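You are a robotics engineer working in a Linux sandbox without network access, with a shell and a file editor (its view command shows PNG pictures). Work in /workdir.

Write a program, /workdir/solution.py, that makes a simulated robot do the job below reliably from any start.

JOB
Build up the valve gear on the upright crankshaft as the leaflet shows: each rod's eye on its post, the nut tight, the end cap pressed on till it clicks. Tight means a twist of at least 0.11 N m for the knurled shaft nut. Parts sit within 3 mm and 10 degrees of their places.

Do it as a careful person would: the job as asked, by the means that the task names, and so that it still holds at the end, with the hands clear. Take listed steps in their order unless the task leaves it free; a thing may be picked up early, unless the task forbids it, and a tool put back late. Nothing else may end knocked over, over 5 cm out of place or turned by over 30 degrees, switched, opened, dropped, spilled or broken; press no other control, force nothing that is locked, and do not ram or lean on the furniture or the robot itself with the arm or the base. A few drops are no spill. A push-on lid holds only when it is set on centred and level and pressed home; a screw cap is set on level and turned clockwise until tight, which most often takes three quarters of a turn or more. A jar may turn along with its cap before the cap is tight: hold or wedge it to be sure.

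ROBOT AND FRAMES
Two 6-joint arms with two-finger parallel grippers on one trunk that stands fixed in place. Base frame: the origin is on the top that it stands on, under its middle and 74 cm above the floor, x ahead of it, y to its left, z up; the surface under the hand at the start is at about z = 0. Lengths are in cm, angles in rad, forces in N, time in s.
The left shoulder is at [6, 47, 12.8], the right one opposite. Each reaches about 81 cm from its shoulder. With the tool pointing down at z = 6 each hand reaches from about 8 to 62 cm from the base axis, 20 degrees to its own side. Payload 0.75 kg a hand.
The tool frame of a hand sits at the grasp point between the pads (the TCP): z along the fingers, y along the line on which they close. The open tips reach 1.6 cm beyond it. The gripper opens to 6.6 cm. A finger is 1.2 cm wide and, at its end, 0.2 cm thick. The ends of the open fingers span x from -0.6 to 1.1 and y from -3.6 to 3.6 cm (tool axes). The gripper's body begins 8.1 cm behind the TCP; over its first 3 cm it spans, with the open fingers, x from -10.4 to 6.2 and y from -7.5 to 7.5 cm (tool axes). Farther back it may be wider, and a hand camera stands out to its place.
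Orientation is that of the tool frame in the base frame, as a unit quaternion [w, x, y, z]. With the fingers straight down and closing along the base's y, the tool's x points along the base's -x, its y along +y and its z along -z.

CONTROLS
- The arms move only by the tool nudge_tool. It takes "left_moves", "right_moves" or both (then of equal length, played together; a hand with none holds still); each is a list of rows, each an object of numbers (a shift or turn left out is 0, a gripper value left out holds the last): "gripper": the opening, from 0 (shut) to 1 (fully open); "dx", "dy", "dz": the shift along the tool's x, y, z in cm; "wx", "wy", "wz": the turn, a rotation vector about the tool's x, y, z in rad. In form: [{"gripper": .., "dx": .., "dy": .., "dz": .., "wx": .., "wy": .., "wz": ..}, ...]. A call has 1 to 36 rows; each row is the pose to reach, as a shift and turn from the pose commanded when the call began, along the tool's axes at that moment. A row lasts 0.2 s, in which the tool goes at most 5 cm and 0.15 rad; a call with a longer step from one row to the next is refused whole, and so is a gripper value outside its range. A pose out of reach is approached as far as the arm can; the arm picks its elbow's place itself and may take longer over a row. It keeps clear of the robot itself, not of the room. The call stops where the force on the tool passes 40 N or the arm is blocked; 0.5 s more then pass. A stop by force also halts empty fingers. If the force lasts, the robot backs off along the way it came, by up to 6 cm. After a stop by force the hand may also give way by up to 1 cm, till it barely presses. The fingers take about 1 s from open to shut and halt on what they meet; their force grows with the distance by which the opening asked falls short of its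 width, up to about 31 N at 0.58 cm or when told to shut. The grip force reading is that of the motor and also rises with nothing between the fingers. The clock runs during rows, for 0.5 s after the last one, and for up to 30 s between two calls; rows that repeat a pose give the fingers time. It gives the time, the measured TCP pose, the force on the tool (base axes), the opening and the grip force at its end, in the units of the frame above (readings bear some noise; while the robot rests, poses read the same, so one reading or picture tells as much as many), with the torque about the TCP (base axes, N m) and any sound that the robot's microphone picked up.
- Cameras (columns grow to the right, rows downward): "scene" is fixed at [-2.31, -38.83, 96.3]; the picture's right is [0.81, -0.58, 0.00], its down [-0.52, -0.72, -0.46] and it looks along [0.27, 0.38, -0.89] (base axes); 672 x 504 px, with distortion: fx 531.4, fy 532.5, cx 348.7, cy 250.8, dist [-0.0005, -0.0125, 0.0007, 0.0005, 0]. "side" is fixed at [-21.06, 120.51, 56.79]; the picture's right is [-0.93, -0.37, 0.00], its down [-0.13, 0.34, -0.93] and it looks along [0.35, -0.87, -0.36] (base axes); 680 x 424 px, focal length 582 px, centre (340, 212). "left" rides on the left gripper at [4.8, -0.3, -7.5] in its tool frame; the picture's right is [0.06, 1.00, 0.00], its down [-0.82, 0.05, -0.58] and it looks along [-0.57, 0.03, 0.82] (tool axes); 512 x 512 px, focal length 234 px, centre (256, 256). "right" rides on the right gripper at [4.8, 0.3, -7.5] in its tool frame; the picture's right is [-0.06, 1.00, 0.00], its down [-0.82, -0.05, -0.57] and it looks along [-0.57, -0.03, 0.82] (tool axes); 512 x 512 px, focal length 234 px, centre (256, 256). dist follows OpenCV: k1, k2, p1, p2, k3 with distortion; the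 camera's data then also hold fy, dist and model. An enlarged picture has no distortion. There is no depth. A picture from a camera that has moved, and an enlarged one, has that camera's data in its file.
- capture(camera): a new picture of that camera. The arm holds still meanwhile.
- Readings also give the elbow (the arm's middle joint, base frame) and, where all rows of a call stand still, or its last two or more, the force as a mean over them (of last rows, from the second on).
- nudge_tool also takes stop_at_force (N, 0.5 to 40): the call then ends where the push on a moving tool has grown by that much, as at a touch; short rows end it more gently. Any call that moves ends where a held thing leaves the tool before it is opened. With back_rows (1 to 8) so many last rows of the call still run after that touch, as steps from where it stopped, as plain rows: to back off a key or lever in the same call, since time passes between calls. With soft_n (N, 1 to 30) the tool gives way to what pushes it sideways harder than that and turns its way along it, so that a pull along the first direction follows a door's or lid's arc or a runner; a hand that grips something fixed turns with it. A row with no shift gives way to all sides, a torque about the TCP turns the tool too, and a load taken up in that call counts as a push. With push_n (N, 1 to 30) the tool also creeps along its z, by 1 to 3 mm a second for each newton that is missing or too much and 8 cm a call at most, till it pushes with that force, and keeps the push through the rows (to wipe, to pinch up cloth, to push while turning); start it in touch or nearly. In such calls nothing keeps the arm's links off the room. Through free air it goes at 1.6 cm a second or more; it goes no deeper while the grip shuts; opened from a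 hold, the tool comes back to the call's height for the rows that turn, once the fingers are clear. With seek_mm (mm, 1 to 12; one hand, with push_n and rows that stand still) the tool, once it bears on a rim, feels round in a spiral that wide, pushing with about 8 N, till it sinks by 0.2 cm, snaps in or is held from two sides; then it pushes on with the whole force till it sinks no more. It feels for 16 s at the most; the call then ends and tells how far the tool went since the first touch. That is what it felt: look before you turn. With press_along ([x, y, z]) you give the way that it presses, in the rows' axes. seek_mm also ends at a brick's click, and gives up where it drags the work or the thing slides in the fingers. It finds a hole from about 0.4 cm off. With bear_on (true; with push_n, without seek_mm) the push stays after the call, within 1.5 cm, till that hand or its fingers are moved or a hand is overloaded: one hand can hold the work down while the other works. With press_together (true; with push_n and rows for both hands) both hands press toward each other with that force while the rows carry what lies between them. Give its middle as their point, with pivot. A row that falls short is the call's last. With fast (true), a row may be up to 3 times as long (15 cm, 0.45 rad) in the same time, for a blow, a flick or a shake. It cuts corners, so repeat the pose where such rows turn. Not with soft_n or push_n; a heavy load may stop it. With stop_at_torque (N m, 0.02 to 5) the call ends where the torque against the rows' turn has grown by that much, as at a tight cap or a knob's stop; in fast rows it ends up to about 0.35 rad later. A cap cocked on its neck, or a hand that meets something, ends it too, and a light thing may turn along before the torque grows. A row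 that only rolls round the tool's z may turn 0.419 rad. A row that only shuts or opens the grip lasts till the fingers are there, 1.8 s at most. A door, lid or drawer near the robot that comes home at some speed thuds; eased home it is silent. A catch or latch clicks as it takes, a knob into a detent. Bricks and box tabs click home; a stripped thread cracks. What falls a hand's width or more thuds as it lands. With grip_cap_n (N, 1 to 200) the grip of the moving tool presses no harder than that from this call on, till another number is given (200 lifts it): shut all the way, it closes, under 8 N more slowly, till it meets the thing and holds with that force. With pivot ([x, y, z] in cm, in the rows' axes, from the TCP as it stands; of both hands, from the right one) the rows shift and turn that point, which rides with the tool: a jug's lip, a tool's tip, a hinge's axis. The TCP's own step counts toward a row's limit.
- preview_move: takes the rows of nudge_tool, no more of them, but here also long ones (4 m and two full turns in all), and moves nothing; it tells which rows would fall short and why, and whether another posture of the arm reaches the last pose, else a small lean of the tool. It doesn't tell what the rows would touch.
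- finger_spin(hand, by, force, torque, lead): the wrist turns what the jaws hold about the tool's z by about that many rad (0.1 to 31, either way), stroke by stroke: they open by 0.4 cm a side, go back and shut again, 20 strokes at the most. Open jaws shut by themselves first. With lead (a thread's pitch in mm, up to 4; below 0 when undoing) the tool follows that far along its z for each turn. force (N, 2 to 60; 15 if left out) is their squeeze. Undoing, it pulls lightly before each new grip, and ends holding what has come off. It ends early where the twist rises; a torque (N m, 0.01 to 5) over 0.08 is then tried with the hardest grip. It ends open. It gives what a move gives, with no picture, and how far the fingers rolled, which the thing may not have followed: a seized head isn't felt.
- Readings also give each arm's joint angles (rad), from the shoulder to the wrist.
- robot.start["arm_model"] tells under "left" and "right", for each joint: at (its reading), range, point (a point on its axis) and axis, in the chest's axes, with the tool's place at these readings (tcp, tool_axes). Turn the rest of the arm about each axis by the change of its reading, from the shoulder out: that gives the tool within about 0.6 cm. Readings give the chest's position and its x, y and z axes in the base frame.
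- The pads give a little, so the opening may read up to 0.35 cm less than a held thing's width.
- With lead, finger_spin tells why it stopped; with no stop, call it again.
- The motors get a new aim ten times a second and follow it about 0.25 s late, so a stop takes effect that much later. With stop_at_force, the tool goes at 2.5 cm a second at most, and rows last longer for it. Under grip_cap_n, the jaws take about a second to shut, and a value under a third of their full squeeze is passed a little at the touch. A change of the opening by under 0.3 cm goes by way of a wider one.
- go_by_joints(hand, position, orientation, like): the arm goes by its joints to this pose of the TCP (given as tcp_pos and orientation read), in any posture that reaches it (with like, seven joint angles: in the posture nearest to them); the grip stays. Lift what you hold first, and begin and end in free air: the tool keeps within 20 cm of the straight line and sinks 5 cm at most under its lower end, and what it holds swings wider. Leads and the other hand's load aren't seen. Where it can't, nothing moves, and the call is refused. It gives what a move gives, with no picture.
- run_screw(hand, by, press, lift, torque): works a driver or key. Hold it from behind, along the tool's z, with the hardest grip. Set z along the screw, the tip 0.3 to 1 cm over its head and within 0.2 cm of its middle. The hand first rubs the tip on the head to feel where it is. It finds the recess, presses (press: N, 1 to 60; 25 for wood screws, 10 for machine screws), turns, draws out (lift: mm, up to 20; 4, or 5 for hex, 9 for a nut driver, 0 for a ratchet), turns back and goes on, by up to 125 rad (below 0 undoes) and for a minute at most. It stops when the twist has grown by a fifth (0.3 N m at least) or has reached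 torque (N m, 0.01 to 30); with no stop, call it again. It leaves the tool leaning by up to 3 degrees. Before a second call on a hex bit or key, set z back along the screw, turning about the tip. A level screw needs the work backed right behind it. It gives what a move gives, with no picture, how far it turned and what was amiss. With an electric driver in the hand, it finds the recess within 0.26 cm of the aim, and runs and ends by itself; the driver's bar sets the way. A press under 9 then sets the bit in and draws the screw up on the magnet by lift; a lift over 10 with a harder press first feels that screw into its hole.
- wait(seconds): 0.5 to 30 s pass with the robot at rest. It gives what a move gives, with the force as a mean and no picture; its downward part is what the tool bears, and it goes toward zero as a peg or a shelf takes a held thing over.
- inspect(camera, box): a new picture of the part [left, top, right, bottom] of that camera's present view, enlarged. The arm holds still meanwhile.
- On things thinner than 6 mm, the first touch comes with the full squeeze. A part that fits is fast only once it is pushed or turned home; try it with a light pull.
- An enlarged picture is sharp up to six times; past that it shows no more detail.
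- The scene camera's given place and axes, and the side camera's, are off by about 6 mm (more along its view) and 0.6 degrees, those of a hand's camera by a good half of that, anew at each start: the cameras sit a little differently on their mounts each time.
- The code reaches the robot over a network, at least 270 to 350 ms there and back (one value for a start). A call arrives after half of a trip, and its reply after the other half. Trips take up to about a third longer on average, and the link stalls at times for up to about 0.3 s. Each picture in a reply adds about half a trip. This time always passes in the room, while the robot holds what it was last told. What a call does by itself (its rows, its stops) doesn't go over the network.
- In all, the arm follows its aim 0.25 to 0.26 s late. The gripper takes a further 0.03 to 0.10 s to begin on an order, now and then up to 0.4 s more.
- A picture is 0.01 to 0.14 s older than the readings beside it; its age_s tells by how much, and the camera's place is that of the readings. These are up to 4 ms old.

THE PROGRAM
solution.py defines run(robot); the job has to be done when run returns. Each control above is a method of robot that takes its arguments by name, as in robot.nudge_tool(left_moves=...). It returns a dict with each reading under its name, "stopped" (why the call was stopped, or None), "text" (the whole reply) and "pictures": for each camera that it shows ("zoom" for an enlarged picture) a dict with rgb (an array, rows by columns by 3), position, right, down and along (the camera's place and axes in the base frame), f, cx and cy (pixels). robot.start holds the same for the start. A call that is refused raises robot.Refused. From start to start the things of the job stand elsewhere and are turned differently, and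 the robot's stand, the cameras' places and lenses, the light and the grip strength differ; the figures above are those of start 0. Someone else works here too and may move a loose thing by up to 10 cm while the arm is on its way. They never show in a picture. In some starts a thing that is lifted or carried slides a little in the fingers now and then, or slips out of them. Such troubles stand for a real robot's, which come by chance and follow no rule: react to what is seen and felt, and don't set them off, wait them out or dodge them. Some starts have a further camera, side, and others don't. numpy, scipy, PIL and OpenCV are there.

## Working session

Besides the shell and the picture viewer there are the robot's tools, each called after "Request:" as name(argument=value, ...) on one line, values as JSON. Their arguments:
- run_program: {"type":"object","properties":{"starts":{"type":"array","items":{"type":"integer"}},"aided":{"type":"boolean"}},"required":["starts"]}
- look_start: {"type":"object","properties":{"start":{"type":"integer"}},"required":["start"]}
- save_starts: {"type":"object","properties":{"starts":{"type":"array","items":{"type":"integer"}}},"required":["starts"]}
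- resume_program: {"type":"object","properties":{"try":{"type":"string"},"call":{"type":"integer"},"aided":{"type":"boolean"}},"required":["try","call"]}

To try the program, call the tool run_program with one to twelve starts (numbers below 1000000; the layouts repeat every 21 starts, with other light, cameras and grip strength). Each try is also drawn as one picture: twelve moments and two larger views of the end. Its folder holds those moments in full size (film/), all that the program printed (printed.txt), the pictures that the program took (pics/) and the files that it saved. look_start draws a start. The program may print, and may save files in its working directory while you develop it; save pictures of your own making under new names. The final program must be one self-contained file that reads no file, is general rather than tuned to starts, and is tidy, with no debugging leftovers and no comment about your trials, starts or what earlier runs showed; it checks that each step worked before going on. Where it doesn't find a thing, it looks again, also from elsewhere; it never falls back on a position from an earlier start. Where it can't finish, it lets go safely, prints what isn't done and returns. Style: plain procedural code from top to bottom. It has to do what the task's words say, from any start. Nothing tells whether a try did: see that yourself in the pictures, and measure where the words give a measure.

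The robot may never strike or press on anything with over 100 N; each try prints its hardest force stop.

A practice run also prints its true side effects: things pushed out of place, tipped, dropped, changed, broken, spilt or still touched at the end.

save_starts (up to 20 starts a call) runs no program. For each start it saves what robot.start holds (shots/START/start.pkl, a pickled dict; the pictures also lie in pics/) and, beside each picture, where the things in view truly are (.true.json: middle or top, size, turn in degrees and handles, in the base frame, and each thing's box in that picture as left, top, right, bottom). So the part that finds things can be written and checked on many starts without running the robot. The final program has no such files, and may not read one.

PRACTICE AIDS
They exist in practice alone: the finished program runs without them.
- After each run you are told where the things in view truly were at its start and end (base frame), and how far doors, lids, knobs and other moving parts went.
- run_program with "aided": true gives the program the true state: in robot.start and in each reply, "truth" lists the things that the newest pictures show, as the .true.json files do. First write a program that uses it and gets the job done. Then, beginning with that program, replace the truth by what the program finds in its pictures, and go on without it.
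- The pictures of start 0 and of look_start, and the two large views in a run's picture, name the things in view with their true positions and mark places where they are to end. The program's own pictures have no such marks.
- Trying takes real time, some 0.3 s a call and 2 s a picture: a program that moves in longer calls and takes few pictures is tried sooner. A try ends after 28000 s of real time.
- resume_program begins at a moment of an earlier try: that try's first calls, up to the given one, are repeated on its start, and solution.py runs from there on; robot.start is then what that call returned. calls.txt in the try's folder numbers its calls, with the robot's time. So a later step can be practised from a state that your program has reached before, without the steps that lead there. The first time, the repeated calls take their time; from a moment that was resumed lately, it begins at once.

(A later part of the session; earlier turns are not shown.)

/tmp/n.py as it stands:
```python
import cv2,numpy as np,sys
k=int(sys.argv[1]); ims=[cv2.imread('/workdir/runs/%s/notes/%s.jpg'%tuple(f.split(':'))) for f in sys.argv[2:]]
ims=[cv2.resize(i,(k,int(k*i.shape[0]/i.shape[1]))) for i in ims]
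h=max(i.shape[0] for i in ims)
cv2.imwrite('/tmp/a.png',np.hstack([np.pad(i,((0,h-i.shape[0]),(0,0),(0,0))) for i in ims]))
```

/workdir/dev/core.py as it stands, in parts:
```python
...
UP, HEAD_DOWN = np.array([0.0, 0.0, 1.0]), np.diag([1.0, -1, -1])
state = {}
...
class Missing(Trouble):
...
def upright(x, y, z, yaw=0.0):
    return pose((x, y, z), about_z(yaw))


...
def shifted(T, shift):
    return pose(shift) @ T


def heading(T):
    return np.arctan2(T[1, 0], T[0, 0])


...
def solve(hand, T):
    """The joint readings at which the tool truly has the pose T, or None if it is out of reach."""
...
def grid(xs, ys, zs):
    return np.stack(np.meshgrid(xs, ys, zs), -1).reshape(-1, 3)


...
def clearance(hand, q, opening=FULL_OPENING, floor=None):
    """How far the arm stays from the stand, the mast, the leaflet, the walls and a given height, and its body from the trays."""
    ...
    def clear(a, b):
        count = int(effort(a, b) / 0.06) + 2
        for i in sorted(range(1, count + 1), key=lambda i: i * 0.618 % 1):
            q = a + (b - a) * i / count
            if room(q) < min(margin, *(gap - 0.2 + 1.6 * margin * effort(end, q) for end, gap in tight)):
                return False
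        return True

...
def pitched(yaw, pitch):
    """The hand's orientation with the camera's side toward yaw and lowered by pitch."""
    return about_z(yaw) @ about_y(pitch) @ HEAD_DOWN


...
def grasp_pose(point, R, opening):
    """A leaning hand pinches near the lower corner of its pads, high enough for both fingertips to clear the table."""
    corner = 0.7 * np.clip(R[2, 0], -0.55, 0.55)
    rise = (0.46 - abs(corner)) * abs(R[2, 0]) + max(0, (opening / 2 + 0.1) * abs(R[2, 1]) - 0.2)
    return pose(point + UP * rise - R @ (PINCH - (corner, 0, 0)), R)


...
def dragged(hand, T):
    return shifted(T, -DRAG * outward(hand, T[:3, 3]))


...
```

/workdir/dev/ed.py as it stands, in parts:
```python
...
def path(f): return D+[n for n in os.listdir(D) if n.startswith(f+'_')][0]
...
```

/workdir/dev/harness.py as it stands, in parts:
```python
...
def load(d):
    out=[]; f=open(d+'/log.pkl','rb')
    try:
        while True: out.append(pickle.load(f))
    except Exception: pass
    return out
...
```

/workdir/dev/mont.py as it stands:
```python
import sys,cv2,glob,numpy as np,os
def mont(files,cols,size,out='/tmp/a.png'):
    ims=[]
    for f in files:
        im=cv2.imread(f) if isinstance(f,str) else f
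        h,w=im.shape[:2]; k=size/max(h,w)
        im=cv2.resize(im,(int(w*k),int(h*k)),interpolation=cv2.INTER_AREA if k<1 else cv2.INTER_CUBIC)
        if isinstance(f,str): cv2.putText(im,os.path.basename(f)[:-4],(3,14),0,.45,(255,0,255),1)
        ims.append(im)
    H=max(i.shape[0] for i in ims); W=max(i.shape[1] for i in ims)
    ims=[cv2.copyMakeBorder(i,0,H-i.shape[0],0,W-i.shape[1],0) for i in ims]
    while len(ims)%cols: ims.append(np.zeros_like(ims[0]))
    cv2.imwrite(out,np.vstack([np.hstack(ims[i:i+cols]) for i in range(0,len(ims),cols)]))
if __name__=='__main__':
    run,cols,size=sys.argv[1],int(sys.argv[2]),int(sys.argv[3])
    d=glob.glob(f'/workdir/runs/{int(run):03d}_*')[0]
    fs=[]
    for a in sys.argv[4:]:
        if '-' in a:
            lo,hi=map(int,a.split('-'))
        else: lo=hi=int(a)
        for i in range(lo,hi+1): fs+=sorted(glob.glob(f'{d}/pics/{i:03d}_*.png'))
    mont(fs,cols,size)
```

Request:
run_program(starts=[57,58,59,60,61,62,63,64,65,66,68,71])

```text
start 57: the program ran to its end; ended at 1159 s after 601 calls; force stops 0; side effects: none; picture: runs/029_start57/film.png
truly, at the start (base frame, cm): bronze bearing bush middle [41.5, 10.1, 0.6], turned 9.0 degrees; bright eccentric sheave middle [32.2, 25.7, 1.0], turned -135.0 degrees; bronze strap rod middle [11.3, 13.9, 0.5], turned -128.0 degrees; black eccentric sheave middle [38.8, 27.0, 1.0], turned 158.0 degrees; bronze strap rod middle [29.5, 36.2, 0.9], turned -134.0 degrees; flanged steel collar middle [47.4, 13.5, 0.6], turned -28.0 degrees; brass pump sheave middle [42.5, -26.2, 1.0], turned -14.0 degrees; green pump rod middle [42.0, 39.4, 0.9], turned -90.0 degrees; flanged steel collar middle [38.0, -11.5, 1.0], turned -25.0 degrees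; solid flywheel middle [43.2, -1.1, 0.7], turned 179.0 degrees; black drive coupling middle [10.5, -8.8, 0.5], turned 65.0 degrees; knurled shaft nut middle [43.8, -10.3, 1.0], turned 162.0 degrees; domed end cap middle [29.1, -6.8, 1.2], turned -62.0 degrees; crankshaft stand middle [30.5, 9.5, 9.8], turned -90.0 degrees; shallow grey tray middle [35.1, -17.7, 0.7], turned -90.0 degrees; shallow red tray middle [35.0, 35.5, 0.7], turned -90.0 degrees
truly, at the end (base frame, cm): bronze bearing bush middle [29.0, 9.5, 8.6], turned -59.0 degrees; bright eccentric sheave middle [29.0, 9.9, 9.8], turned -90.0 degrees; bronze strap rod middle [29.0, 6.1, 11.1], turned -90.0 degrees; black eccentric sheave middle [29.0, 9.1, 11.0], turned -90.0 degrees; bronze strap rod middle [29.0, 12.9, 9.9], turned 90.0 degrees; flanged steel collar middle [29.0, 9.5, 12.2], turned -42.0 degrees; brass pump sheave middle [29.4, 9.5, 13.3], turned -90.0 degrees; green pump rod middle [31.7, 9.5, 13.4], turned 0.0 degrees; flanged steel collar middle [29.0, 9.5, 14.5], turned 139.0 degrees; solid flywheel middle [29.0, 9.5, 15.7], turned -91.0 degrees; black drive coupling middle [29.0, 9.5, 16.9], turned -90.0 degrees; knurled shaft nut middle [29.0, 9.5, 18.1], turned 42.0 degrees; domed end cap middle [29.0, 9.5, 19.7], turned -45.0 degrees; shallow red tray middle [35.0, 35.5, 0.7], turned -90.0 degrees; yellow duster middle [56.2, 42.5, 1.9], its own corners [[65.4, 48.7, 1.5], [64.6, 38.0, 0.3], [45.4, 36.5, 0.6], [60.3, 52.5, 1.5]], 30% lying open; blue sock middle [40.0, 57.0, 0.3], its own corners (two of the hem, then the upper outer ends) [[21.9, 61.3, 0.6], [39.3, 48.5, 0.2], [59.4, 58.4, 0.3], [55.6, 65.0, 0.6]], the middle of its top edge [37.2, 58.1, 0.2], 100% lying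 open
wall 2047 cpu 114

start 58: the program ran to its end; ended at 1049 s after 581 calls; force stops 0; side effects: none; picture: runs/029_start58/film.png
truly, at the start (base frame, cm): bronze bearing bush middle [51.0, 20.9, 0.6], turned -13.0 degrees; bright eccentric sheave middle [38.1, 28.5, 1.0], turned -145.0 degrees; bronze strap rod middle [28.0, 38.7, 0.9], turned -90.0 degrees; black eccentric sheave middle [45.7, 5.9, 0.6], turned 102.0 degrees; bronze strap rod middle [37.5, 38.3, 0.9], turned -33.0 degrees; flanged steel collar middle [29.8, -9.8, 1.0], turned -154.0 degrees; brass pump sheave middle [42.6, -11.0, 1.0], turned 137.0 degrees; green pump rod middle [59.4, 23.2, 0.5], turned 3.0 degrees; flanged steel collar middle [34.0, -37.0, 0.6], turned -85.0 degrees; solid flywheel middle [21.1, -15.8, 0.7], turned -86.0 degrees; black drive coupling middle [38.6, -22.7, 0.9], turned 128.0 degrees; knurled shaft nut middle [17.6, -5.1, 0.6], turned 113.0 degrees; domed end cap middle [45.6, 10.6, 0.8], turned -120.0 degrees; crankshaft stand middle [30.5, 9.5, 9.8], turned -90.0 degrees; shallow grey tray middle [35.6, -16.6, 0.7], turned -88.0 degrees; shallow red tray middle [35.0, 35.5, 0.7], turned -90.0 degrees
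truly, at the end (base frame, cm): bright eccentric sheave middle [29.0, 9.9, 9.8], turned -88.0 degrees; bronze strap rod middle [29.0, 12.9, 9.9], turned 90.0 degrees; bronze strap rod middle [29.0, 6.0, 11.1], turned -90.0 degrees; green pump rod middle [31.7, 9.5, 13.4], turned 0.0 degrees; solid flywheel middle [29.0, 9.5, 15.7], turned -90.0 degrees; black drive coupling middle [29.0, 9.5, 16.9], turned -90.0 degrees; knurled shaft nut middle [29.0, 9.5, 18.1], turned 50.0 degrees; domed end cap middle [29.0, 9.5, 19.7], turned -82.0 degrees; shallow red tray middle [35.0, 35.5, 0.7], turned -90.0 degrees; yellow duster middle [56.2, 42.4, 1.9], its own corners [[65.4, 48.7, 1.5], [64.7, 38.0, 0.3], [45.4, 36.5, 0.6], [60.3, 52.4, 1.5]], 30% lying open; blue sock middle [40.0, 56.9, 0.3], its own corners (two of the hem, then the upper outer ends) [[21.9, 61.3, 0.6], [39.4, 48.5, 0.2], [59.4, 58.4, 0.3], [55.7, 65.0, 0.6]], the middle of its top edge [37.2, 58.1, 0.2], 100% lying open; shallow grey tray middle [35.6, -16.6, 0.7], turned -88.0 degrees; crankshaft stand middle [30.5, 9.5, 9.8], turned -90.0 degrees; valve gear leaflet middle [62.0, -12.8, 13.3], turned -92.0 degrees; blue sock middle [40.0, 68.6, 0.3], its own corners (two of the hem, then the upper outer ends) [[21.9, 73.0, 0.6], [39.4, 60.2, 0.2], [59.4, 70.1, 0.3], [55.7, 76.7, 0.6]], the middle of its top edge [37.2, 69.8, 0.2], 100% lying open
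wall 1951 cpu 94

start 59: the program ran to its end; ended at 1062 s after 584 calls; force stops 0; side effects: none; picture: runs/029_start59/film.png
truly, at the start (base frame, cm): bronze bearing bush middle [40.9, 17.0, 0.6], turned -74.0 degrees; bright eccentric sheave middle [18.8, 17.1, 0.6], turned 90.0 degrees; bronze strap rod middle [24.7, 37.5, 0.9], turned -88.0 degrees; black eccentric sheave middle [45.5, 0.4, 0.6], turned -129.0 degrees; bronze strap rod middle [33.8, 38.7, 0.9], turned 75.0 degrees; flanged steel collar middle [45.3, 7.2, 0.6], turned -102.0 degrees; brass pump sheave middle [13.9, -3.6, 0.6], turned 94.0 degrees; green pump rod middle [58.5, 22.4, 0.5], turned 30.0 degrees; flanged steel collar middle [13.5, -22.7, 0.6], turned 162.0 degrees; solid flywheel middle [31.8, -31.9, 0.7], turned -90.0 degrees; black drive coupling middle [16.4, 9.0, 0.5], turned 153.0 degrees; knurled shaft nut middle [27.0, -14.2, 1.0], turned -80.0 degrees; domed end cap middle [19.9, 0.7, 0.8], turned 48.0 degrees; crankshaft stand middle [30.5, 9.5, 9.8], turned -90.0 degrees; shallow grey tray middle [35.0, -16.5, 0.7], turned -90.0 degrees; valve gear leaflet middle [61.3, -7.3, 13.3], turned -90.0 degrees
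truly, at the end (base frame, cm): bronze bearing bush middle [29.0, 9.5, 8.6], turned -49.0 degrees; bright eccentric sheave middle [29.0, 9.9, 9.8], turned -90.0 degrees; bronze strap rod middle [29.0, 12.9, 9.9], turned 90.0 degrees; black eccentric sheave middle [29.0, 9.1, 11.0], turned -90.0 degrees; bronze strap rod middle [29.0, 6.1, 11.1], turned -90.0 degrees; flanged steel collar middle [29.0, 9.5, 12.2], turned -111.0 degrees; green pump rod middle [31.7, 9.5, 13.4], turned 0.0 degrees; flanged steel collar middle [29.0, 9.5, 14.5], turned -153.0 degrees; solid flywheel middle [29.0, 9.5, 15.7], turned -90.0 degrees; black drive coupling middle [29.0, 9.5, 16.9], turned -90.0 degrees; knurled shaft nut middle [29.0, 9.5, 18.1], turned -49.0 degrees; domed end cap middle [29.0, 9.5, 19.7], turned 105.0 degrees; shallow red tray middle [31.8, 34.6, 0.7], turned -88.0 degrees; yellow duster middle [56.2, 42.5, 1.9], its own corners [[65.4, 48.7, 1.5], [64.6, 38.0, 0.3], [45.4, 36.5, 0.5], [60.3, 52.5, 1.5]], 30% lying open; blue sock middle [40.0, 57.0, 0.3], its own corners (two of the hem, then the upper outer ends) [[21.9, 61.3, 0.6], [39.3, 48.5, 0.2], [59.4, 58.4, 0.3], [55.6, 65.0, 0.6]], the middle of its top edge [37.2, 58.1, 0.2], 100% lying open; shallow grey tray middle [35.0, -16.5, 0.7], turned -90.0 degrees
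wall 1966 cpu 81

start 60: the program ran to its end; ended at 482 s after 247 calls; force stops 0; side effects: none; picture: runs/029_start60/film.png
truly, at the start (base frame, cm): bronze bearing bush middle [43.0, 18.5, 0.6], turned -178.0 degrees; bright eccentric sheave middle [43.5, 3.5, 0.6], turned -157.0 degrees; bronze strap rod middle [57.8, 21.7, 0.5], turned 10.0 degrees; black eccentric sheave middle [46.4, 10.3, 0.6], turned -54.0 degrees; bronze strap rod middle [26.7, 38.9, 0.9], turned -58.0 degrees; flanged steel collar middle [42.7, -24.7, 1.0], turned 26.0 degrees; brass pump sheave middle [19.4, 2.8, 0.6], turned 78.0 degrees; green pump rod middle [39.5, 38.2, 0.9], turned -94.0 degrees; flanged steel collar middle [33.1, -16.9, 1.0], turned -118.0 degrees; solid flywheel middle [36.7, -36.5, 0.7], turned -105.0 degrees; black drive coupling middle [32.4, -26.4, 0.9], turned 16.0 degrees; knurled shaft nut middle [18.1, -25.9, 0.6], turned -76.0 degrees; domed end cap middle [47.0, -1.4, 0.8], turned -42.0 degrees; shallow grey tray middle [35.0, -16.5, 0.7], turned -90.0 degrees; crankshaft stand middle [30.5, 9.5, 9.8], turned -90.0 degrees; valve gear leaflet middle [61.8, -6.5, 13.3], turned -87.0 degrees
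truly, at the end (base frame, cm): bronze bearing bush middle [29.0, 9.5, 8.6], turned 174.0 degrees; bright eccentric sheave middle [29.0, 9.9, 9.8], turned -87.0 degrees; bronze strap rod middle [67.1, 18.8, 0.5], turned 21.0 degrees; black eccentric sheave middle [29.0, 9.1, 11.0], turned -90.0 degrees; bronze strap rod middle [29.0, 12.9, 9.9], turned 90.0 degrees; flanged steel collar middle [42.7, -24.7, 1.0], turned 26.0 degrees; brass pump sheave middle [19.4, 2.8, 0.6], turned 78.0 degrees; green pump rod middle [39.5, 38.2, 0.9], turned -94.0 degrees; flanged steel collar middle [33.1, -16.9, 1.0], turned -118.0 degrees; solid flywheel middle [36.7, -36.5, 0.7], turned -105.0 degrees; black drive coupling middle [32.4, -26.4, 0.9], turned 16.0 degrees; knurled shaft nut middle [18.1, -25.9, 0.6], turned -76.0 degrees; domed end cap middle [47.0, -1.4, 0.8], turned -42.0 degrees; shallow red tray middle [32.3, 34.8, 0.7], turned -94.0 degrees; yellow duster middle [56.2, 42.5, 1.9], its own corners [[65.4, 48.7, 1.5], [64.6, 38.0, 0.3], [45.4, 36.5, 0.5], [60.3, 52.5, 1.5]], 30% lying open; blue sock middle [40.0, 57.0, 0.3], its own corners (two of the hem, then the upper outer ends) [[21.9, 61.3, 0.6], [39.3, 48.5, 0.2], [59.4, 58.4, 0.3], [55.6, 65.0, 0.6]], the middle of its top edge [37.2, 58.1, 0.2], 100% lying open
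wall 720 cpu 91

start 61: the program ran to its end; ended at 1187 s after 617 calls; force stops 0; side effects: none; picture: runs/029_start61/film.png
truly, at the start (base frame, cm): bronze bearing bush middle [48.2, 11.4, 0.6], turned 52.0 degrees; bright eccentric sheave middle [43.1, 28.3, 1.1], turned 4.0 degrees; bronze strap rod middle [28.8, 36.6, 0.9], turned -162.0 degrees; black eccentric sheave middle [16.5, 22.5, 0.6], turned -47.0 degrees; bronze strap rod middle [58.1, 22.0, 0.5], turned 62.0 degrees; flanged steel collar middle [43.0, -36.7, 0.6], turned -144.0 degrees; brass pump sheave middle [42.8, 1.4, 0.6], turned -18.0 degrees; green pump rod middle [41.6, 38.9, 1.0], turned -89.0 degrees; flanged steel collar middle [49.1, 17.7, 0.6], turned 81.0 degrees; solid flywheel middle [44.0, -20.9, 1.1], turned 25.0 degrees; black drive coupling middle [12.2, -9.8, 0.5], turned 99.0 degrees; knurled shaft nut middle [44.7, -5.8, 1.0], turned -127.0 degrees; domed end cap middle [31.4, -35.6, 0.8], turned -30.0 degrees; crankshaft stand middle [30.5, 9.5, 9.8], turned -90.0 degrees; shallow grey tray middle [36.8, -14.7, 0.7], turned -91.0 degrees; shallow red tray middle [34.7, 34.9, 0.7], turned -89.0 degrees
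truly, at the end (base frame, cm): bronze bearing bush middle [29.0, 9.5, 8.6], turned 72.0 degrees; bright eccentric sheave middle [29.0, 9.9, 9.8], turned -91.0 degrees; bronze strap rod middle [29.0, 12.9, 9.9], turned 90.0 degrees; black eccentric sheave middle [29.0, 9.1, 11.0], turned -90.0 degrees; bronze strap rod middle [29.0, 6.0, 11.1], turned -90.0 degrees; flanged steel collar middle [29.0, 9.5, 12.2], turned 18.0 degrees; brass pump sheave middle [29.4, 9.5, 13.3], turned -91.0 degrees; green pump rod middle [31.7, 9.4, 13.4], turned 0.0 degrees; solid flywheel middle [29.0, 9.5, 15.7], turned -90.0 degrees; black drive coupling middle [29.0, 9.5, 16.9], turned -90.0 degrees; knurled shaft nut middle [29.0, 9.5, 18.1], turned -126.0 degrees; domed end cap middle [29.0, 9.5, 19.7], turned 85.0 degrees; shallow red tray middle [34.7, 34.9, 0.8], turned -89.0 degrees; yellow duster middle [56.2, 42.4, 1.9], its own corners [[65.4, 48.7, 1.5], [64.7, 38.0, 0.3], [45.4, 36.5, 0.7], [60.3, 52.5, 1.5]], 31% lying open; blue sock middle [40.0, 56.9, 0.3], its own corners (two of the hem, then the upper outer ends) [[21.9, 61.3, 0.6], [39.4, 48.5, 0.2], [59.4, 58.4, 0.3], [55.7, 65.0, 0.6]], the middle of its top edge [37.2, 58.1, 0.2], 100% lying open; shallow grey tray middle [36.8, -14.7, 0.7], turned -91.0 degrees
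wall 2124 cpu 111

start 62: the program ran to its end; ended at 1032 s after 574 calls; force stops 0; side effects: none; picture: runs/029_start62/film.png
truly, at the start (base frame, cm): bronze bearing bush middle [37.3, 30.1, 1.1], turned 14.0 degrees; bright eccentric sheave middle [40.2, 41.3, 1.1], turned 164.0 degrees; bronze strap rod middle [12.3, 25.6, 0.5], turned 77.0 degrees; black eccentric sheave middle [16.8, 11.0, 0.6], turned -120.0 degrees; bronze strap rod middle [31.1, 41.8, 0.9], turned -141.0 degrees; flanged steel collar middle [25.4, -9.9, 1.0], turned 111.0 degrees; brass pump sheave middle [30.1, -19.8, 1.0], turned -163.0 degrees; green pump rod middle [45.6, 17.5, 0.5], turned 159.0 degrees; flanged steel collar middle [42.0, 5.2, 0.6], turned 83.0 degrees; solid flywheel middle [37.5, -24.4, 1.1], turned -139.0 degrees; black drive coupling middle [24.8, -31.5, 0.5], turned -113.0 degrees; knurled shaft nut middle [43.4, -11.1, 1.0], turned 63.0 degrees; domed end cap middle [17.8, -5.5, 0.8], turned -87.0 degrees; crankshaft stand middle [30.5, 9.5, 9.8], turned -90.0 degrees; shallow grey tray middle [34.2, -18.3, 0.7], turned -93.0 degrees; valve gear leaflet middle [60.7, -9.2, 13.3], turned -93.0 degrees
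truly, at the end (base frame, cm): bronze bearing bush middle [29.0, 9.5, 8.6], turned 39.0 degrees; bright eccentric sheave middle [29.0, 9.9, 9.8], turned -90.0 degrees; bronze strap rod middle [29.0, 6.0, 11.1], turned -90.0 degrees; black eccentric sheave middle [29.0, 9.1, 11.0], turned -91.0 degrees; bronze strap rod middle [29.0, 12.9, 9.9], turned 90.0 degrees; flanged steel collar middle [29.0, 9.5, 14.5], turned -7.0 degrees; brass pump sheave middle [29.4, 9.5, 13.3], turned -90.0 degrees; green pump rod middle [31.7, 9.4, 13.4], turned 0.0 degrees; flanged steel collar middle [29.0, 9.5, 12.2], turned 73.0 degrees; solid flywheel middle [29.0, 9.5, 15.7], turned -90.0 degrees; black drive coupling middle [29.0, 9.5, 16.9], turned -90.0 degrees; knurled shaft nut middle [29.0, 9.5, 18.1], turned -45.0 degrees; domed end cap middle [29.0, 9.5, 19.7], turned -140.0 degrees; shallow red tray middle [35.0, 35.5, 0.7], turned -90.0 degrees; yellow duster middle [56.2, 42.4, 1.9], its own corners [[65.4, 48.7, 1.5], [64.7, 38.0, 0.3], [45.4, 36.5, 0.6], [60.3, 52.4, 1.5]], 30% lying open; blue sock middle [40.0, 56.9, 0.3], its own corners (two of the hem, then the upper outer ends) [[21.9, 61.3, 0.6], [39.4, 48.5, 0.2], [59.4, 58.4, 0.3], [55.7, 65.0, 0.6]], the middle of its top edge [37.2, 58.1, 0.2], 100% lying open
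wall 1865 cpu 76

start 63: the program ran to its end; ended at 1066 s after 568 calls; force stops 0; side effects: none; picture: runs/029_start63/film.png
truly, at the start (base frame, cm): bronze bearing bush middle [20.5, 36.0, 0.6], turned -38.0 degrees; bright eccentric sheave middle [44.0, 5.9, 0.6], turned 143.0 degrees; bronze strap rod middle [56.5, 24.0, 0.5], turned 31.0 degrees; black eccentric sheave middle [26.9, 26.6, 1.0], turned -104.0 degrees; bronze strap rod middle [34.8, 42.4, 0.9], turned -96.0 degrees; flanged steel collar middle [47.2, 15.4, 0.6], turned 73.0 degrees; brass pump sheave middle [47.4, -31.8, 0.6], turned 73.0 degrees; green pump rod middle [42.0, 39.4, 0.9], turned -90.0 degrees; flanged steel collar middle [13.4, -2.5, 0.6], turned 62.0 degrees; solid flywheel middle [17.7, -25.8, 0.7], turned -89.0 degrees; black drive coupling middle [49.0, -0.4, 0.5], turned 126.0 degrees; knurled shaft nut middle [25.4, -10.0, 1.0], turned -91.0 degrees; domed end cap middle [39.9, -17.4, 1.2], turned -143.0 degrees; crankshaft stand middle [30.5, 9.5, 9.8], turned -90.0 degrees; shallow grey tray middle [35.0, -16.5, 0.7], turned -90.0 degrees; valve gear leaflet middle [62.8, -7.6, 13.3], turned -91.0 degrees
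truly, at the end (base frame, cm): bronze bearing bush middle [29.0, 9.5, 8.6], turned -67.0 degrees; bright eccentric sheave middle [29.0, 9.9, 9.8], turned -88.0 degrees; black eccentric sheave middle [29.0, 9.1, 11.0], turned -91.0 degrees; bronze strap rod middle [29.0, 12.9, 9.9], turned 90.0 degrees; brass pump sheave middle [29.4, 9.5, 13.3], turned -90.0 degrees; green pump rod middle [31.7, 9.5, 13.4], turned 0.0 degrees; flanged steel collar middle [29.0, 9.5, 12.2], turned 85.0 degrees; solid flywheel middle [29.0, 9.5, 15.7], turned -91.0 degrees; black drive coupling middle [29.0, 9.5, 16.9], turned -90.0 degrees; knurled shaft nut middle [29.0, 9.5, 18.1], turned -3.0 degrees; domed end cap middle [29.0, 9.5, 19.7], turned -80.0 degrees; shallow red tray middle [35.0, 35.5, 0.7], turned -90.0 degrees; yellow duster middle [56.2, 42.5, 1.9], its own corners [[65.4, 48.7, 1.5], [64.6, 38.0, 0.3], [45.4, 36.5, 0.6], [60.3, 52.5, 1.5]], 30% lying open; blue sock middle [40.0, 57.0, 0.3], its own corners (two of the hem, then the upper outer ends) [[21.9, 61.3, 0.6], [39.3, 48.5, 0.2], [59.4, 58.4, 0.3], [55.6, 65.0, 0.6]], the middle of its top edge [37.2, 58.1, 0.2], 100% lying open; shallow grey tray middle [35.0, -16.5, 0.7], turned -90.0 degrees; crankshaft stand middle [30.5, 9.5, 9.8], turned -90.0 degrees
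wall 1869 cpu 89

start 64: the program ran to its end; ended at 1236 s after 624 calls; force stops 0; side effects: none; picture: runs/029_start64/film.png
truly, at the start (base frame, cm): bronze bearing bush middle [53.9, 15.4, 0.6], turned 16.0 degrees; bright eccentric sheave middle [15.1, 24.7, 0.6], turned -87.0 degrees; bronze strap rod middle [31.7, 21.6, 0.9], turned -25.0 degrees; black eccentric sheave middle [47.8, 9.7, 0.6], turned -19.0 degrees; bronze strap rod middle [35.0, 33.7, 0.9], turned -90.0 degrees; flanged steel collar middle [14.6, -33.2, 0.6], turned -149.0 degrees; brass pump sheave middle [28.7, -11.7, 1.0], turned 71.0 degrees; green pump rod middle [42.0, 34.4, 0.9], turned -90.0 degrees; flanged steel collar middle [44.4, 2.3, 0.6], turned -114.0 degrees; solid flywheel middle [42.2, -39.5, 0.7], turned -123.0 degrees; black drive coupling middle [43.6, -12.4, 0.9], turned -72.0 degrees; knurled shaft nut middle [18.6, -2.5, 0.6], turned -101.0 degrees; domed end cap middle [48.5, -15.8, 0.8], turned -169.0 degrees; crankshaft stand middle [30.5, 4.5, 9.8], turned -90.0 degrees; shallow grey tray middle [35.0, -21.5, 0.7], turned -90.0 degrees; shallow red tray middle [35.0, 30.5, 0.7], turned -90.0 degrees
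truly, at the end (base frame, cm): bronze bearing bush middle [29.0, 4.5, 8.6], turned 7.0 degrees; bright eccentric sheave middle [29.0, 4.9, 9.8], turned -93.0 degrees; bronze strap rod middle [29.0, 8.0, 9.9], turned 90.0 degrees; black eccentric sheave middle [29.0, 4.1, 11.0], turned -89.0 degrees; bronze strap rod middle [29.0, 1.1, 11.1], turned -90.0 degrees; flanged steel collar middle [29.0, 4.5, 12.2], turned -165.0 degrees; brass pump sheave middle [29.4, 4.5, 13.3], turned -90.0 degrees; green pump rod middle [31.7, 4.5, 13.4], turned 0.0 degrees; flanged steel collar middle [29.0, 4.5, 14.5], turned -51.0 degrees; solid flywheel middle [29.0, 4.5, 15.7], turned -90.0 degrees; black drive coupling middle [29.0, 4.5, 16.9], turned -90.0 degrees; knurled shaft nut middle [29.0, 4.5, 18.1], turned -73.0 degrees; domed end cap middle [29.0, 4.5, 19.7], turned -85.0 degrees; shallow red tray middle [35.0, 30.5, 0.7], turned -90.0 degrees; yellow duster middle [56.2, 37.5, 1.9], its own corners [[65.4, 43.7, 1.5], [64.6, 33.0, 0.3], [45.4, 31.5, 0.6], [60.3, 47.5, 1.5]], 30% lying open; blue sock middle [40.0, 52.0, 0.3], its own corners (two of the hem, then the upper outer ends) [[21.9, 56.3, 0.6], [39.3, 43.5, 0.2], [59.4, 53.4, 0.3], [55.6, 60.0, 0.6]], the middle of its top edge [37.2, 53.1, 0.2], 100% lying open
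wall 2161 cpu 131

start 65: the program ran to its end; ended at 1077 s after 591 calls; force stops 0; side effects: none; picture: runs/029_start65/film.png
truly, at the start (base frame, cm): bronze bearing bush middle [19.1, 12.9, 0.6], turned 67.0 degrees; bright eccentric sheave middle [42.9, 0.3, 0.6], turned -156.0 degrees; bronze strap rod middle [43.2, 14.7, 0.5], turned -84.0 degrees; black eccentric sheave middle [26.8, 27.0, 1.0], turned 142.0 degrees; bronze strap rod middle [29.7, 37.8, 0.9], turned 23.0 degrees; flanged steel collar middle [28.9, -16.8, 1.0], turned -149.0 degrees; brass pump sheave middle [34.8, -23.8, 1.0], turned 117.0 degrees; green pump rod middle [42.1, 37.6, 0.9], turned -90.0 degrees; flanged steel collar middle [43.9, -24.7, 1.0], turned -69.0 degrees; solid flywheel middle [18.7, 3.8, 0.7], turned -98.0 degrees; black drive coupling middle [36.7, -35.1, 0.5], turned -62.0 degrees; knurled shaft nut middle [11.6, -8.5, 0.6], turned -97.0 degrees; domed end cap middle [17.2, -4.5, 0.8], turned -74.0 degrees; shallow grey tray middle [35.0, -16.5, 0.7], turned -90.0 degrees; shallow red tray middle [35.1, 33.7, 0.7], turned -90.0 degrees; crankshaft stand middle [30.5, 9.5, 9.8], turned -90.0 degrees
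truly, at the end (base frame, cm): bronze bearing bush middle [29.0, 9.5, 8.6], turned 78.0 degrees; bright eccentric sheave middle [29.0, 9.9, 9.8], turned -90.0 degrees; bronze strap rod middle [29.0, 6.1, 11.1], turned -90.0 degrees; black eccentric sheave middle [29.0, 9.1, 11.0], turned -90.0 degrees; bronze strap rod middle [29.0, 12.9, 9.9], turned 90.0 degrees; flanged steel collar middle [29.0, 9.5, 14.5], turned 46.0 degrees; brass pump sheave middle [29.4, 9.5, 13.3], turned -90.0 degrees; green pump rod middle [31.7, 9.5, 13.4], turned 0.0 degrees; flanged steel collar middle [29.0, 9.5, 12.2], turned 129.0 degrees; solid flywheel middle [29.0, 9.5, 15.7], turned -88.0 degrees; black drive coupling middle [29.0, 9.5, 16.9], turned -90.0 degrees; knurled shaft nut middle [29.0, 9.5, 18.1], turned -57.0 degrees; domed end cap middle [29.0, 9.5, 19.7], turned -43.0 degrees; shallow red tray middle [35.1, 33.7, 0.8], turned -90.0 degrees; yellow duster middle [56.2, 42.4, 1.9], its own corners [[65.4, 48.7, 1.5], [64.7, 38.0, 0.3], [45.4, 36.5, 0.7], [60.3, 52.5, 1.5]], 31% lying open; blue sock middle [40.0, 56.9, 0.3], its own corners (two of the hem, then the upper outer ends) [[21.9, 61.3, 0.6], [39.4, 48.5, 0.2], [59.4, 58.4, 0.3], [55.7, 65.0, 0.6]], the middle of its top edge [37.2, 58.1, 0.2], 100% lying open
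wall 2043 cpu 85

start 66: the program ran to its end; ended at 1157 s after 609 calls; force stops 0; side effects: none; picture: runs/029_start66/film.png
truly, at the start (base frame, cm): bronze bearing bush middle [48.0, 16.0, 0.6], turned 158.0 degrees; bright eccentric sheave middle [26.4, 40.9, 1.0], turned -152.0 degrees; bronze strap rod middle [18.6, 27.5, 0.5], turned 172.0 degrees; black eccentric sheave middle [45.8, 7.6, 0.6], turned -36.0 degrees; bronze strap rod middle [35.0, 38.7, 0.9], turned -90.0 degrees; flanged steel collar middle [18.5, 1.1, 0.6], turned -107.0 degrees; brass pump sheave middle [30.0, -30.3, 0.6], turned 105.0 degrees; green pump rod middle [42.0, 39.4, 0.9], turned -90.0 degrees; flanged steel collar middle [46.7, 0.7, 0.6], turned 103.0 degrees; solid flywheel middle [14.8, -19.9, 0.7], turned 0.0 degrees; black drive coupling middle [48.2, -17.1, 0.5], turned -174.0 degrees; knurled shaft nut middle [24.9, -23.6, 1.0], turned 57.0 degrees; domed end cap middle [25.8, -7.0, 1.2], turned -90.0 degrees; crankshaft stand middle [30.5, 9.5, 9.8], turned -90.0 degrees; shallow grey tray middle [35.0, -16.5, 0.7], turned -90.0 degrees; shallow red tray middle [35.0, 35.5, 0.7], turned -90.0 degrees
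truly, at the end (base frame, cm): bronze bearing bush middle [29.0, 9.5, 8.6], turned 159.0 degrees; bright eccentric sheave middle [29.0, 9.9, 9.8], turned -92.0 degrees; bronze strap rod middle [29.0, 6.0, 11.1], turned -90.0 degrees; black eccentric sheave middle [29.0, 9.1, 11.0], turned -90.0 degrees; bronze strap rod middle [29.0, 12.9, 9.9], turned 90.0 degrees; flanged steel collar middle [29.0, 9.5, 12.2], turned -68.0 degrees; brass pump sheave middle [29.4, 9.5, 13.3], turned -90.0 degrees; green pump rod middle [31.8, 9.5, 13.4], turned 0.0 degrees; flanged steel collar middle [29.0, 9.5, 14.5], turned -35.0 degrees; solid flywheel middle [29.0, 9.5, 15.7], turned -90.0 degrees; black drive coupling middle [29.0, 9.5, 16.9], turned -90.0 degrees; knurled shaft nut middle [29.0, 9.5, 18.1], turned 18.0 degrees; domed end cap middle [29.0, 9.5, 19.7], turned -150.0 degrees; shallow red tray middle [35.0, 35.5, 0.7], turned -90.0 degrees; yellow duster middle [56.2, 42.4, 1.9], its own corners [[65.4, 48.7, 1.5], [64.7, 38.0, 0.3], [45.4, 36.5, 0.6], [60.3, 52.4, 1.5]], 30% lying open; blue sock middle [40.0, 56.9, 0.3], its own corners (two of the hem, then the upper outer ends) [[21.9, 61.3, 0.6], [39.4, 48.5, 0.2], [59.4, 58.4, 0.3], [55.7, 65.0, 0.6]], the middle of its top edge [37.2, 58.1, 0.2], 100% lying open
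wall 2174 cpu 117

start 68: the program ran to its end; ended at 1048 s after 553 calls; force stops 0; side effects: none; picture: runs/029_start68/film.png
truly, at the start (base frame, cm): bronze bearing bush middle [42.7, 19.6, 0.6], turned 87.0 degrees; bright eccentric sheave middle [56.3, 20.1, 0.6], turned 88.0 degrees; bronze strap rod middle [27.8, 34.9, 0.9], turned 80.0 degrees; black eccentric sheave middle [18.0, 24.6, 0.6], turned 141.0 degrees; bronze strap rod middle [35.0, 38.7, 0.9], turned -90.0 degrees; flanged steel collar middle [17.2, -21.3, 0.6], turned -116.0 degrees; brass pump sheave middle [46.3, 5.6, 0.6], turned 74.0 degrees; green pump rod middle [42.0, 39.4, 0.9], turned -90.0 degrees; flanged steel collar middle [36.9, -30.7, 0.6], turned -76.0 degrees; solid flywheel middle [44.8, 13.5, 0.7], turned 174.0 degrees; black drive coupling middle [43.4, -19.5, 0.9], turned -11.0 degrees; knurled shaft nut middle [18.7, -35.4, 0.6], turned 1.0 degrees; domed end cap middle [25.4, -21.8, 1.2], turned -160.0 degrees; crankshaft stand middle [30.5, 9.5, 9.8], turned -90.0 degrees; shallow red tray middle [35.0, 35.5, 0.7], turned -90.0 degrees; shallow grey tray middle [35.0, -16.5, 0.7], turned -90.0 degrees
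truly, at the end (base frame, cm): bronze bearing bush middle [29.0, 9.5, 8.6], turned 82.0 degrees; bright eccentric sheave middle [29.0, 9.9, 9.8], turned -91.0 degrees; bronze strap rod middle [29.0, 12.9, 9.9], turned 90.0 degrees; black eccentric sheave middle [29.0, 9.1, 11.0], turned -91.0 degrees; bronze strap rod middle [29.0, 6.1, 11.1], turned -90.0 degrees; flanged steel collar middle [29.0, 9.5, 12.2], turned 71.0 degrees; brass pump sheave middle [29.4, 9.5, 13.3], turned -90.0 degrees; green pump rod middle [31.8, 9.5, 13.4], turned 0.0 degrees; flanged steel collar middle [29.0, 9.5, 14.5], turned 73.0 degrees; solid flywheel middle [29.0, 9.5, 15.7], turned -90.0 degrees; black drive coupling middle [29.0, 9.5, 16.9], turned -90.0 degrees; knurled shaft nut middle [29.0, 9.5, 18.1], turned -93.0 degrees; domed end cap middle [29.0, 9.5, 19.7], turned -164.0 degrees; shallow red tray middle [35.0, 35.5, 0.7], turned -90.0 degrees; yellow duster middle [56.2, 42.4, 1.9], its own corners [[65.4, 48.7, 1.5], [64.7, 38.0, 0.3], [45.4, 36.5, 0.6], [60.3, 52.4, 1.5]], 30% lying open; blue sock middle [40.0, 56.9, 0.3], its own corners (two of the hem, then the upper outer ends) [[21.9, 61.3, 0.6], [39.4, 48.5, 0.2], [59.4, 58.4, 0.3], [55.7, 65.0, 0.6]], the middle of its top edge [37.2, 58.1, 0.2], 100% lying open
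wall 1905 cpu 96

start 71: the program ran to its end; ended at 1022 s after 566 calls; force stops 0; side effects: none; picture: runs/029_start71/film.png
truly, at the start (base frame, cm): bronze bearing bush middle [42.2, 8.5, 0.6], turned -108.0 degrees; bright eccentric sheave middle [14.4, 30.4, 0.6], turned -15.0 degrees; bronze strap rod middle [18.7, 15.8, 0.5], turned 99.0 degrees; black eccentric sheave middle [55.3, 20.8, 0.6], turned -90.0 degrees; bronze strap rod middle [44.2, 16.6, 0.5], turned -92.0 degrees; flanged steel collar middle [35.1, -19.6, 1.0], turned 170.0 degrees; brass pump sheave middle [20.2, -4.1, 0.6], turned 179.0 degrees; green pump rod middle [39.4, 38.2, 0.9], turned 61.0 degrees; flanged steel collar middle [28.0, -16.7, 1.0], turned -97.0 degrees; solid flywheel middle [31.4, -32.0, 0.7], turned 65.0 degrees; black drive coupling middle [46.0, 1.4, 0.5], turned 119.0 degrees; knurled shaft nut middle [41.4, -23.7, 1.0], turned 119.0 degrees; domed end cap middle [13.7, -6.8, 0.8], turned -80.0 degrees; crankshaft stand middle [30.5, 9.5, 9.8], turned -90.0 degrees; shallow grey tray middle [36.1, -16.2, 0.7], turned -87.0 degrees; shallow red tray middle [35.0, 35.5, 0.7], turned -90.0 degrees
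truly, at the end (base frame, cm): bronze bearing bush middle [29.0, 9.5, 8.6], turned -108.0 degrees; bright eccentric sheave middle [29.0, 9.9, 9.8], turned -91.0 degrees; bronze strap rod middle [29.0, 6.0, 11.1], turned -90.0 degrees; black eccentric sheave middle [29.0, 9.1, 11.0], turned -91.0 degrees; bronze strap rod middle [29.0, 13.0, 9.9], turned 90.0 degrees; flanged steel collar middle [29.0, 9.5, 14.5], turned 86.0 degrees; brass pump sheave middle [29.4, 9.5, 13.3], turned -90.0 degrees; green pump rod middle [31.8, 9.4, 13.4], turned 0.0 degrees; flanged steel collar middle [29.0, 9.5, 12.2], turned 80.0 degrees; solid flywheel middle [29.0, 9.5, 15.7], turned -90.0 degrees; black drive coupling middle [29.0, 9.5, 16.9], turned -90.0 degrees; knurled shaft nut middle [29.0, 9.5, 18.1], turned 164.0 degrees; domed end cap middle [29.0, 9.5, 19.7], turned -51.0 degrees; shallow red tray middle [35.0, 35.5, 0.7], turned -90.0 degrees; yellow duster middle [56.2, 42.4, 1.9], its own corners [[65.4, 48.7, 1.5], [64.7, 38.0, 0.3], [45.4, 36.5, 0.6], [60.3, 52.4, 1.5]], 30% lying open; blue sock middle [40.0, 56.9, 0.3], its own corners (two of the hem, then the upper outer ends) [[21.9, 61.3, 0.6], [39.4, 48.5, 0.2], [59.4, 58.4, 0.3], [55.7, 65.0, 0.6]], the middle of its top edge [37.2, 58.1, 0.2], 100% lying open
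wall 1870 cpu 92
```

```bash
cd /workdir; F='TROUBLE|GONE|UNREACH|MOVED|REFUSED|Not done|not parked|shaft |Traceback|drag|tight |LOST'; for s in 57 58 59 60 61 62 63 64 65 66 68 71; do echo "== $s: $(grep -c DONE runs/029_start$s/out.txt) done; $(grep leaflet runs/029_start$s/out.txt | tail -1 | cut -c1-80)"; grep -E "$F" runs/029_start$s/out.txt | cut -c1-190; done
```

```text
== 57: 13 done; [31] leaflet [ 51.3 -10.    0. ] 0.0 1.0658952509245387 0.5706080782519747
[68] TROUBLE the fingers did not close on the bush
[551] tight 37.5 [ 0.04  0.    0.03  0.01 -0.    0.03  0.05  0.04  0.03  0.05  0.16  0.19  0.24  0.27] [-0.067  0.014 17.523]
== 58: 13 done; [31] leaflet [ 52.7 -12.1   0. ] -2.0 1.1967963487358142 0.7428846581023016
[328] TROUBLE the collar has slipped out of the fingers
[329] TROUBLE the left arm was stopped: stopped in row 1 (left hand): the held thing left the tool; the commanded pose is now the measured one
[331] LOST collar [17.816  4.677  4.848] 0.0 
[554] tight 38.0 [ 0.01  0.01  0.04  0.07  0.06  0.07  0.02  0.07  0.04 -0.    0.04  0.09  0.23  0.2   0.23  0.23] [ 0.115  0.089 17.597]
== 59: 13 done; [30] leaflet [52.7 -6.5  0. ] 0.0 1.4625166162331324 0.9341722666678893
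[558] tight 38.0 [ 0.04  0.01  0.08  0.07  0.02  0.07  0.03 -0.    0.05  0.03  0.05  0.06  0.16  0.25  0.26  0.24] [-0.025  0.054 17.635]
== 60: 4 done; [30] leaflet [52.  -6.5  0. ] 4.0 1.0414420097404573 0.582630542393021
[166] TROUBLE the fingers did not close on the bronze rod
[172] UNREACHABLE bronze rod [64.493 17.293  0.144]
[174] UNREACHABLE bronze rod [64.414 17.368  0.002]
[246] TROUBLE the bronze rod is not found within reach
[246] Not done, because the bronze rod is not found within reach: bronze rod, collar, brass sheave, green rod, collar, flywheel, coupling, nut, cap.
== 61: 13 done; [30] leaflet [ 52.7 -11.4   0. ] 0.0 1.2661069049175473 0.6537867141962167
[208] GONE collar [ 42.709 -36.97    0.572] 1.006925745446591
[268] TROUBLE the fingers did not close on the brass sheave
[567] tight 37.9 [ 0.02  0.05  0.02  0.05  0.04  0.03  0.07  0.02  0.04 -0.02  0.03  0.11  0.17  0.23  0.27] [ 0.089  0.112 17.582]
== 62: 13 done; [29] leaflet [51.3 -8.6  0. ] -4.0 1.060328117462935 0.6207158403938632
[549] tight 37.6 [ 0.    0.05  0.03  0.03  0.02 -0.    0.02  0.02  0.03  0.04  0.12  0.16  0.24  0.22  0.27] [ 0.008 -0.091 17.593]
== 63: 13 done; [31] leaflet [52.7 -7.2  0. ] 0.0 1.5497970516649238 0.7680905037332963
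[336] TROUBLE a fingertip lands on something beside the flywheel
[523] tight 37.7 [0.05 0.04 0.09 0.11 0.05 0.05 0.04 0.04 0.02 0.01 0.02 0.19 0.22 0.23 0.27] [ 0.083  0.046 17.511]
== 64: 13 done; [28] leaflet [ 53.4 -15.6   0. ] -2.0 1.1514472489500944 0.7273061557405744
[62] GONE bush [54.177 15.727  0.747] 0.8493684778185291
[570] tight 37.4 [0.1  0.04 0.06 0.03 0.06 0.05 0.01 0.03 0.02 0.14 0.14 0.17 0.26 0.23] [ 0.066 -0.078 17.653]
== 65: 13 done; [38] leaflet [ 51.3 -12.1   0. ] 2.0 1.0451694471305182 0.6884569484870883
[561] tight 38.2 [-0.    0.03  0.06  0.02  0.03  0.04  0.07  0.07  0.02  0.05  0.03  0.11  0.19  0.15  0.14  0.15  0.17  0.21] [ 0.035  0.065 17.54 ]
== 66: 13 done; [29] leaflet [51.3 -9.3  0. ] 0.0 1.3149359706055521 0.7066466551819247
[577] tight 39.3 [0.14 0.15 0.23 0.19 0.17] [-0.148 -0.391 17.489]
== 68: 13 done; [29] leaflet [ 52.  -10.7   0. ] 4.0 1.0729374279515307 0.6608837277335639
[195] GONE collar [14.001 -0.002  0.75 ] 2
[508] tight 37.7 [0.03 0.04 0.05 0.04 0.06 0.   0.03 0.05 0.01 0.03 0.05 0.15 0.21 0.23 0.22] [-0.102 -0.035 17.516]
== 71: 13 done; [29] leaflet [52.7 -9.3  0. ] 2.0 1.080103075492071 0.6712172279581382
[318] GONE flywheel [ 30.872 -31.893   0.682] 1.1623097860688785
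[538] tight 37.6 [ 0.01  0.05  0.08  0.06  0.05  0.03  0.04  0.04 -0.    0.05  0.15  0.13  0.17  0.24  0.22] [ 0.004 -0.016 17.565]
```

```bash
cd /workdir; grep -v hunch runs/029_start60/out.txt | sed -n '/DONE 1 /,$p' | cut -c1-200
```

```text
[110] DONE 1 bright sheave
[110] CHECKPOINT step2 call 110 t 227.5
[113] look bronze rod 0.81 [ 0.052  0.187  0.207  0.002 -0.006 -0.004]
[113] take bronze rod left put on [25.698 41.252  0.352] tilt 0.00 lean 0.00 gap 1.00 
[117] at grasp [-0.027 -0.057 -0.032] True
[118] width 1.01 29.0
[122] held bronze rod 0.84 [-0.04   0.025  0.05  -0.004 -0.019 -0.   ]
[123] stand  0.83 [-0.029  0.094  0.068  0.     0.001  0.001]
[125] held bronze rod 0.83 [-0.004 -0.006 -0.006  0.009  0.002  0.002]
[128] peck 10.6 [0 0 0] [-0.087  0.03   9.525] [0.9, -1.9, 2.7]
[128] bottom [-0.087  0.03   0.125] [0.9, -1.9, 2.7]
[130] seat bronze rod 0.78 [ 0.032  0.089 -0.015  0.005 -0.017 -0.   ]
[131] DONE 2 bronze rod
[131] CHECKPOINT step3 call 131 t 264.4
[135] look black sheave 0.74 [-0.125 -0.294 -0.065 -0.    -0.011  0.261]
[138] look black sheave 0.76 [-0.034 -0.022 -0.019  0.011  0.002 -0.003]
[138] take black sheave left put on [46.532 10.348 -0.065] tilt 0.00 lean 0.00 gap 1.00 
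[141] at grasp [-0.002  0.091 -0.082] True
[142] width 2.69 29.1
[146] held black sheave 0.85 [-0.013 -0.052  0.117  0.     0.001 -0.001]
[147] stand  0.83 [-0.002 -0.029  0.097  0.001  0.002  0.001]
[150] peck 19.65 [0 0 0] [-0.058 -0.13  18.946] [-2.1, 3.8, -1.2]
[152] peck 17.1 [0 0 0] [-0.028 -0.024 16.555] [0.6, 1.5, 2.8]
[155] bottom [-0.037 -0.066 -0.018] [0.3, -1.3, 13.7]
[157] seat black sheave 0.84 [-0.055 -0.053 -0.082  0.008  0.003  0.012]
[158] DONE 3 black sheave
[158] CHECKPOINT step4 call 158 t 312.1
[161] look bronze rod 0.78 [-0.128 -0.014 -0.132  0.     0.01  -0.002]
[161] take bronze rod left set down [55.069 20.774  0.075] tilt 0.00 lean 0.45 gap 1.00 
[165] at grasp [0.003 0.053 0.113] True
[166] width 0.0 23.0
[166] TROUBLE the fingers did not close on the bronze rod
[172] UNREACHABLE bronze rod [64.493 17.293  0.144]
[174] UNREACHABLE bronze rod [64.414 17.368  0.002]
[246] TROUBLE the bronze rod is not found within reach
[246] Not done, because the bronze rod is not found within reach: bronze rod, collar, brass sheave, green rod, collar, flywheel, coupling, nut, cap.
```

```bash
cd /workdir; python3 /tmp/n.py 500 029_start60:0161_look $(ls runs/029_start60/notes | grep -E '^01(6[6-9]|7[0-4])' | sed 's/.jpg//; s/^/029_start60:/'); cat > /tmp/u.py <<'E'
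import sys; sys.path.insert(0,'/workdir/dev')
from dv import *
d,_=pickle.load(open('/workdir/runs/029_start60/state_step4.pkl','rb')); state.clear(); state.update(d)
item=dict(name='bronze rod',pose=upright(64.45,17.33,0.05,np.radians(21)),sure=True,score=.8)
hand='left'; print(state['leaflet'][:3,3],heading(state['leaflet']))
out=[]
for yaw, pitch, _ in grid(np.radians(np.arange(0, 360, 10)), [0, 0.25, -0.25, 0.5, -0.5, 0.7, -0.7], [0]):
    R = pitched(yaw, pitch)
    goal = grasp_pose(item["pose"][:3, 3] + UP * 0.2 + 0.6 * R[:, 2] * (1 - UP), R, 0)
    qs=[solve(hand,shifted(goal,UP*r)) for r in (5,2.5,0)]
    if all(q is not None for q in qs):
        qd=[solve(hand,shifted(dragged(hand,goal),UP*r)) for r in (5,2.5,0)]
        out.append((round(min(clearance(hand,q,0) for q in qs),2),round(np.degrees(yaw)),pitch,[None if q is None else round(clearance(hand,q,0),2) for q in qd],qs[2].round(2)))
for o in sorted(out,key=lambda o:-o[0])[:12]: print(o)
E
python3 /tmp/u.py
```

```text
[52.  -6.5  0. ] 0.06981317007977318
(np.float64(0.14), 300, np.float64(-0.7), [np.float64(3.45), np.float64(3.45), np.float64(1.29)], array([0.33, 0.87, 1.06, 0.66, 0.79, 2.04]))
(np.float64(0.11), 280, np.float64(-0.7), [np.float64(3.41), np.float64(3.41), np.float64(1.29)], array([0.28, 1.05, 0.7 , 0.69, 1.17, 1.81]))
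(np.float64(0.11), 290, np.float64(-0.7), [np.float64(3.42), np.float64(3.42), np.float64(1.29)], array([0.3 , 0.95, 0.92, 0.69, 0.97, 1.9 ]))
(np.float64(-0.11), 310, np.float64(-0.7), [np.float64(3.53), np.float64(3.53), np.float64(1.29)], array([0.37, 0.82, 1.16, 0.58, 0.64, 2.25]))
(np.float64(-0.38), 100, np.float64(0.7), [np.float64(3.13), np.float64(2.95), np.float64(1.93)], array([ 0.29,  1.06,  0.67,  0.68,  1.18, -1.31]))
(np.float64(-0.78), 110, np.float64(0.7), [np.float64(3.02), np.float64(2.59), np.float64(1.93)], array([ 0.31,  0.95,  0.89,  0.68,  0.98, -1.22]))
(np.float64(-0.8), 290, np.float64(-0.5), [np.float64(2.52), np.float64(2.52), np.float64(2.52)], array([0.35, 1.04, 0.65, 0.41, 1.18, 2.16]))
(np.float64(-0.93), 300, np.float64(-0.5), [np.float64(2.39), np.float64(2.39), np.float64(2.39)], array([0.37, 0.96, 0.8 , 0.36, 1.04, 2.33]))
(np.float64(-1.12), 120, np.float64(0.7), [np.float64(2.96), np.float64(2.24), np.float64(1.93)], array([ 0.34,  0.88,  1.03,  0.64,  0.81, -1.07]))
(np.float64(-1.38), 130, np.float64(0.7), [np.float64(2.96), np.float64(1.96), np.float64(1.93)], array([ 0.37,  0.83,  1.13,  0.56,  0.66, -0.86]))
(np.float64(-1.52), 320, np.float64(-0.7), [np.float64(3.64), np.float64(3.56), np.float64(1.29)], array([0.41, 0.79, 1.22, 0.4 , 0.52, 2.56]))
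(np.float64(-1.54), 310, np.float64(-0.5), [np.float64(2.33), np.float64(2.33), np.float64(2.33)], array([0.39, 0.91, 0.9 , 0.28, 0.93, 2.54]))
```

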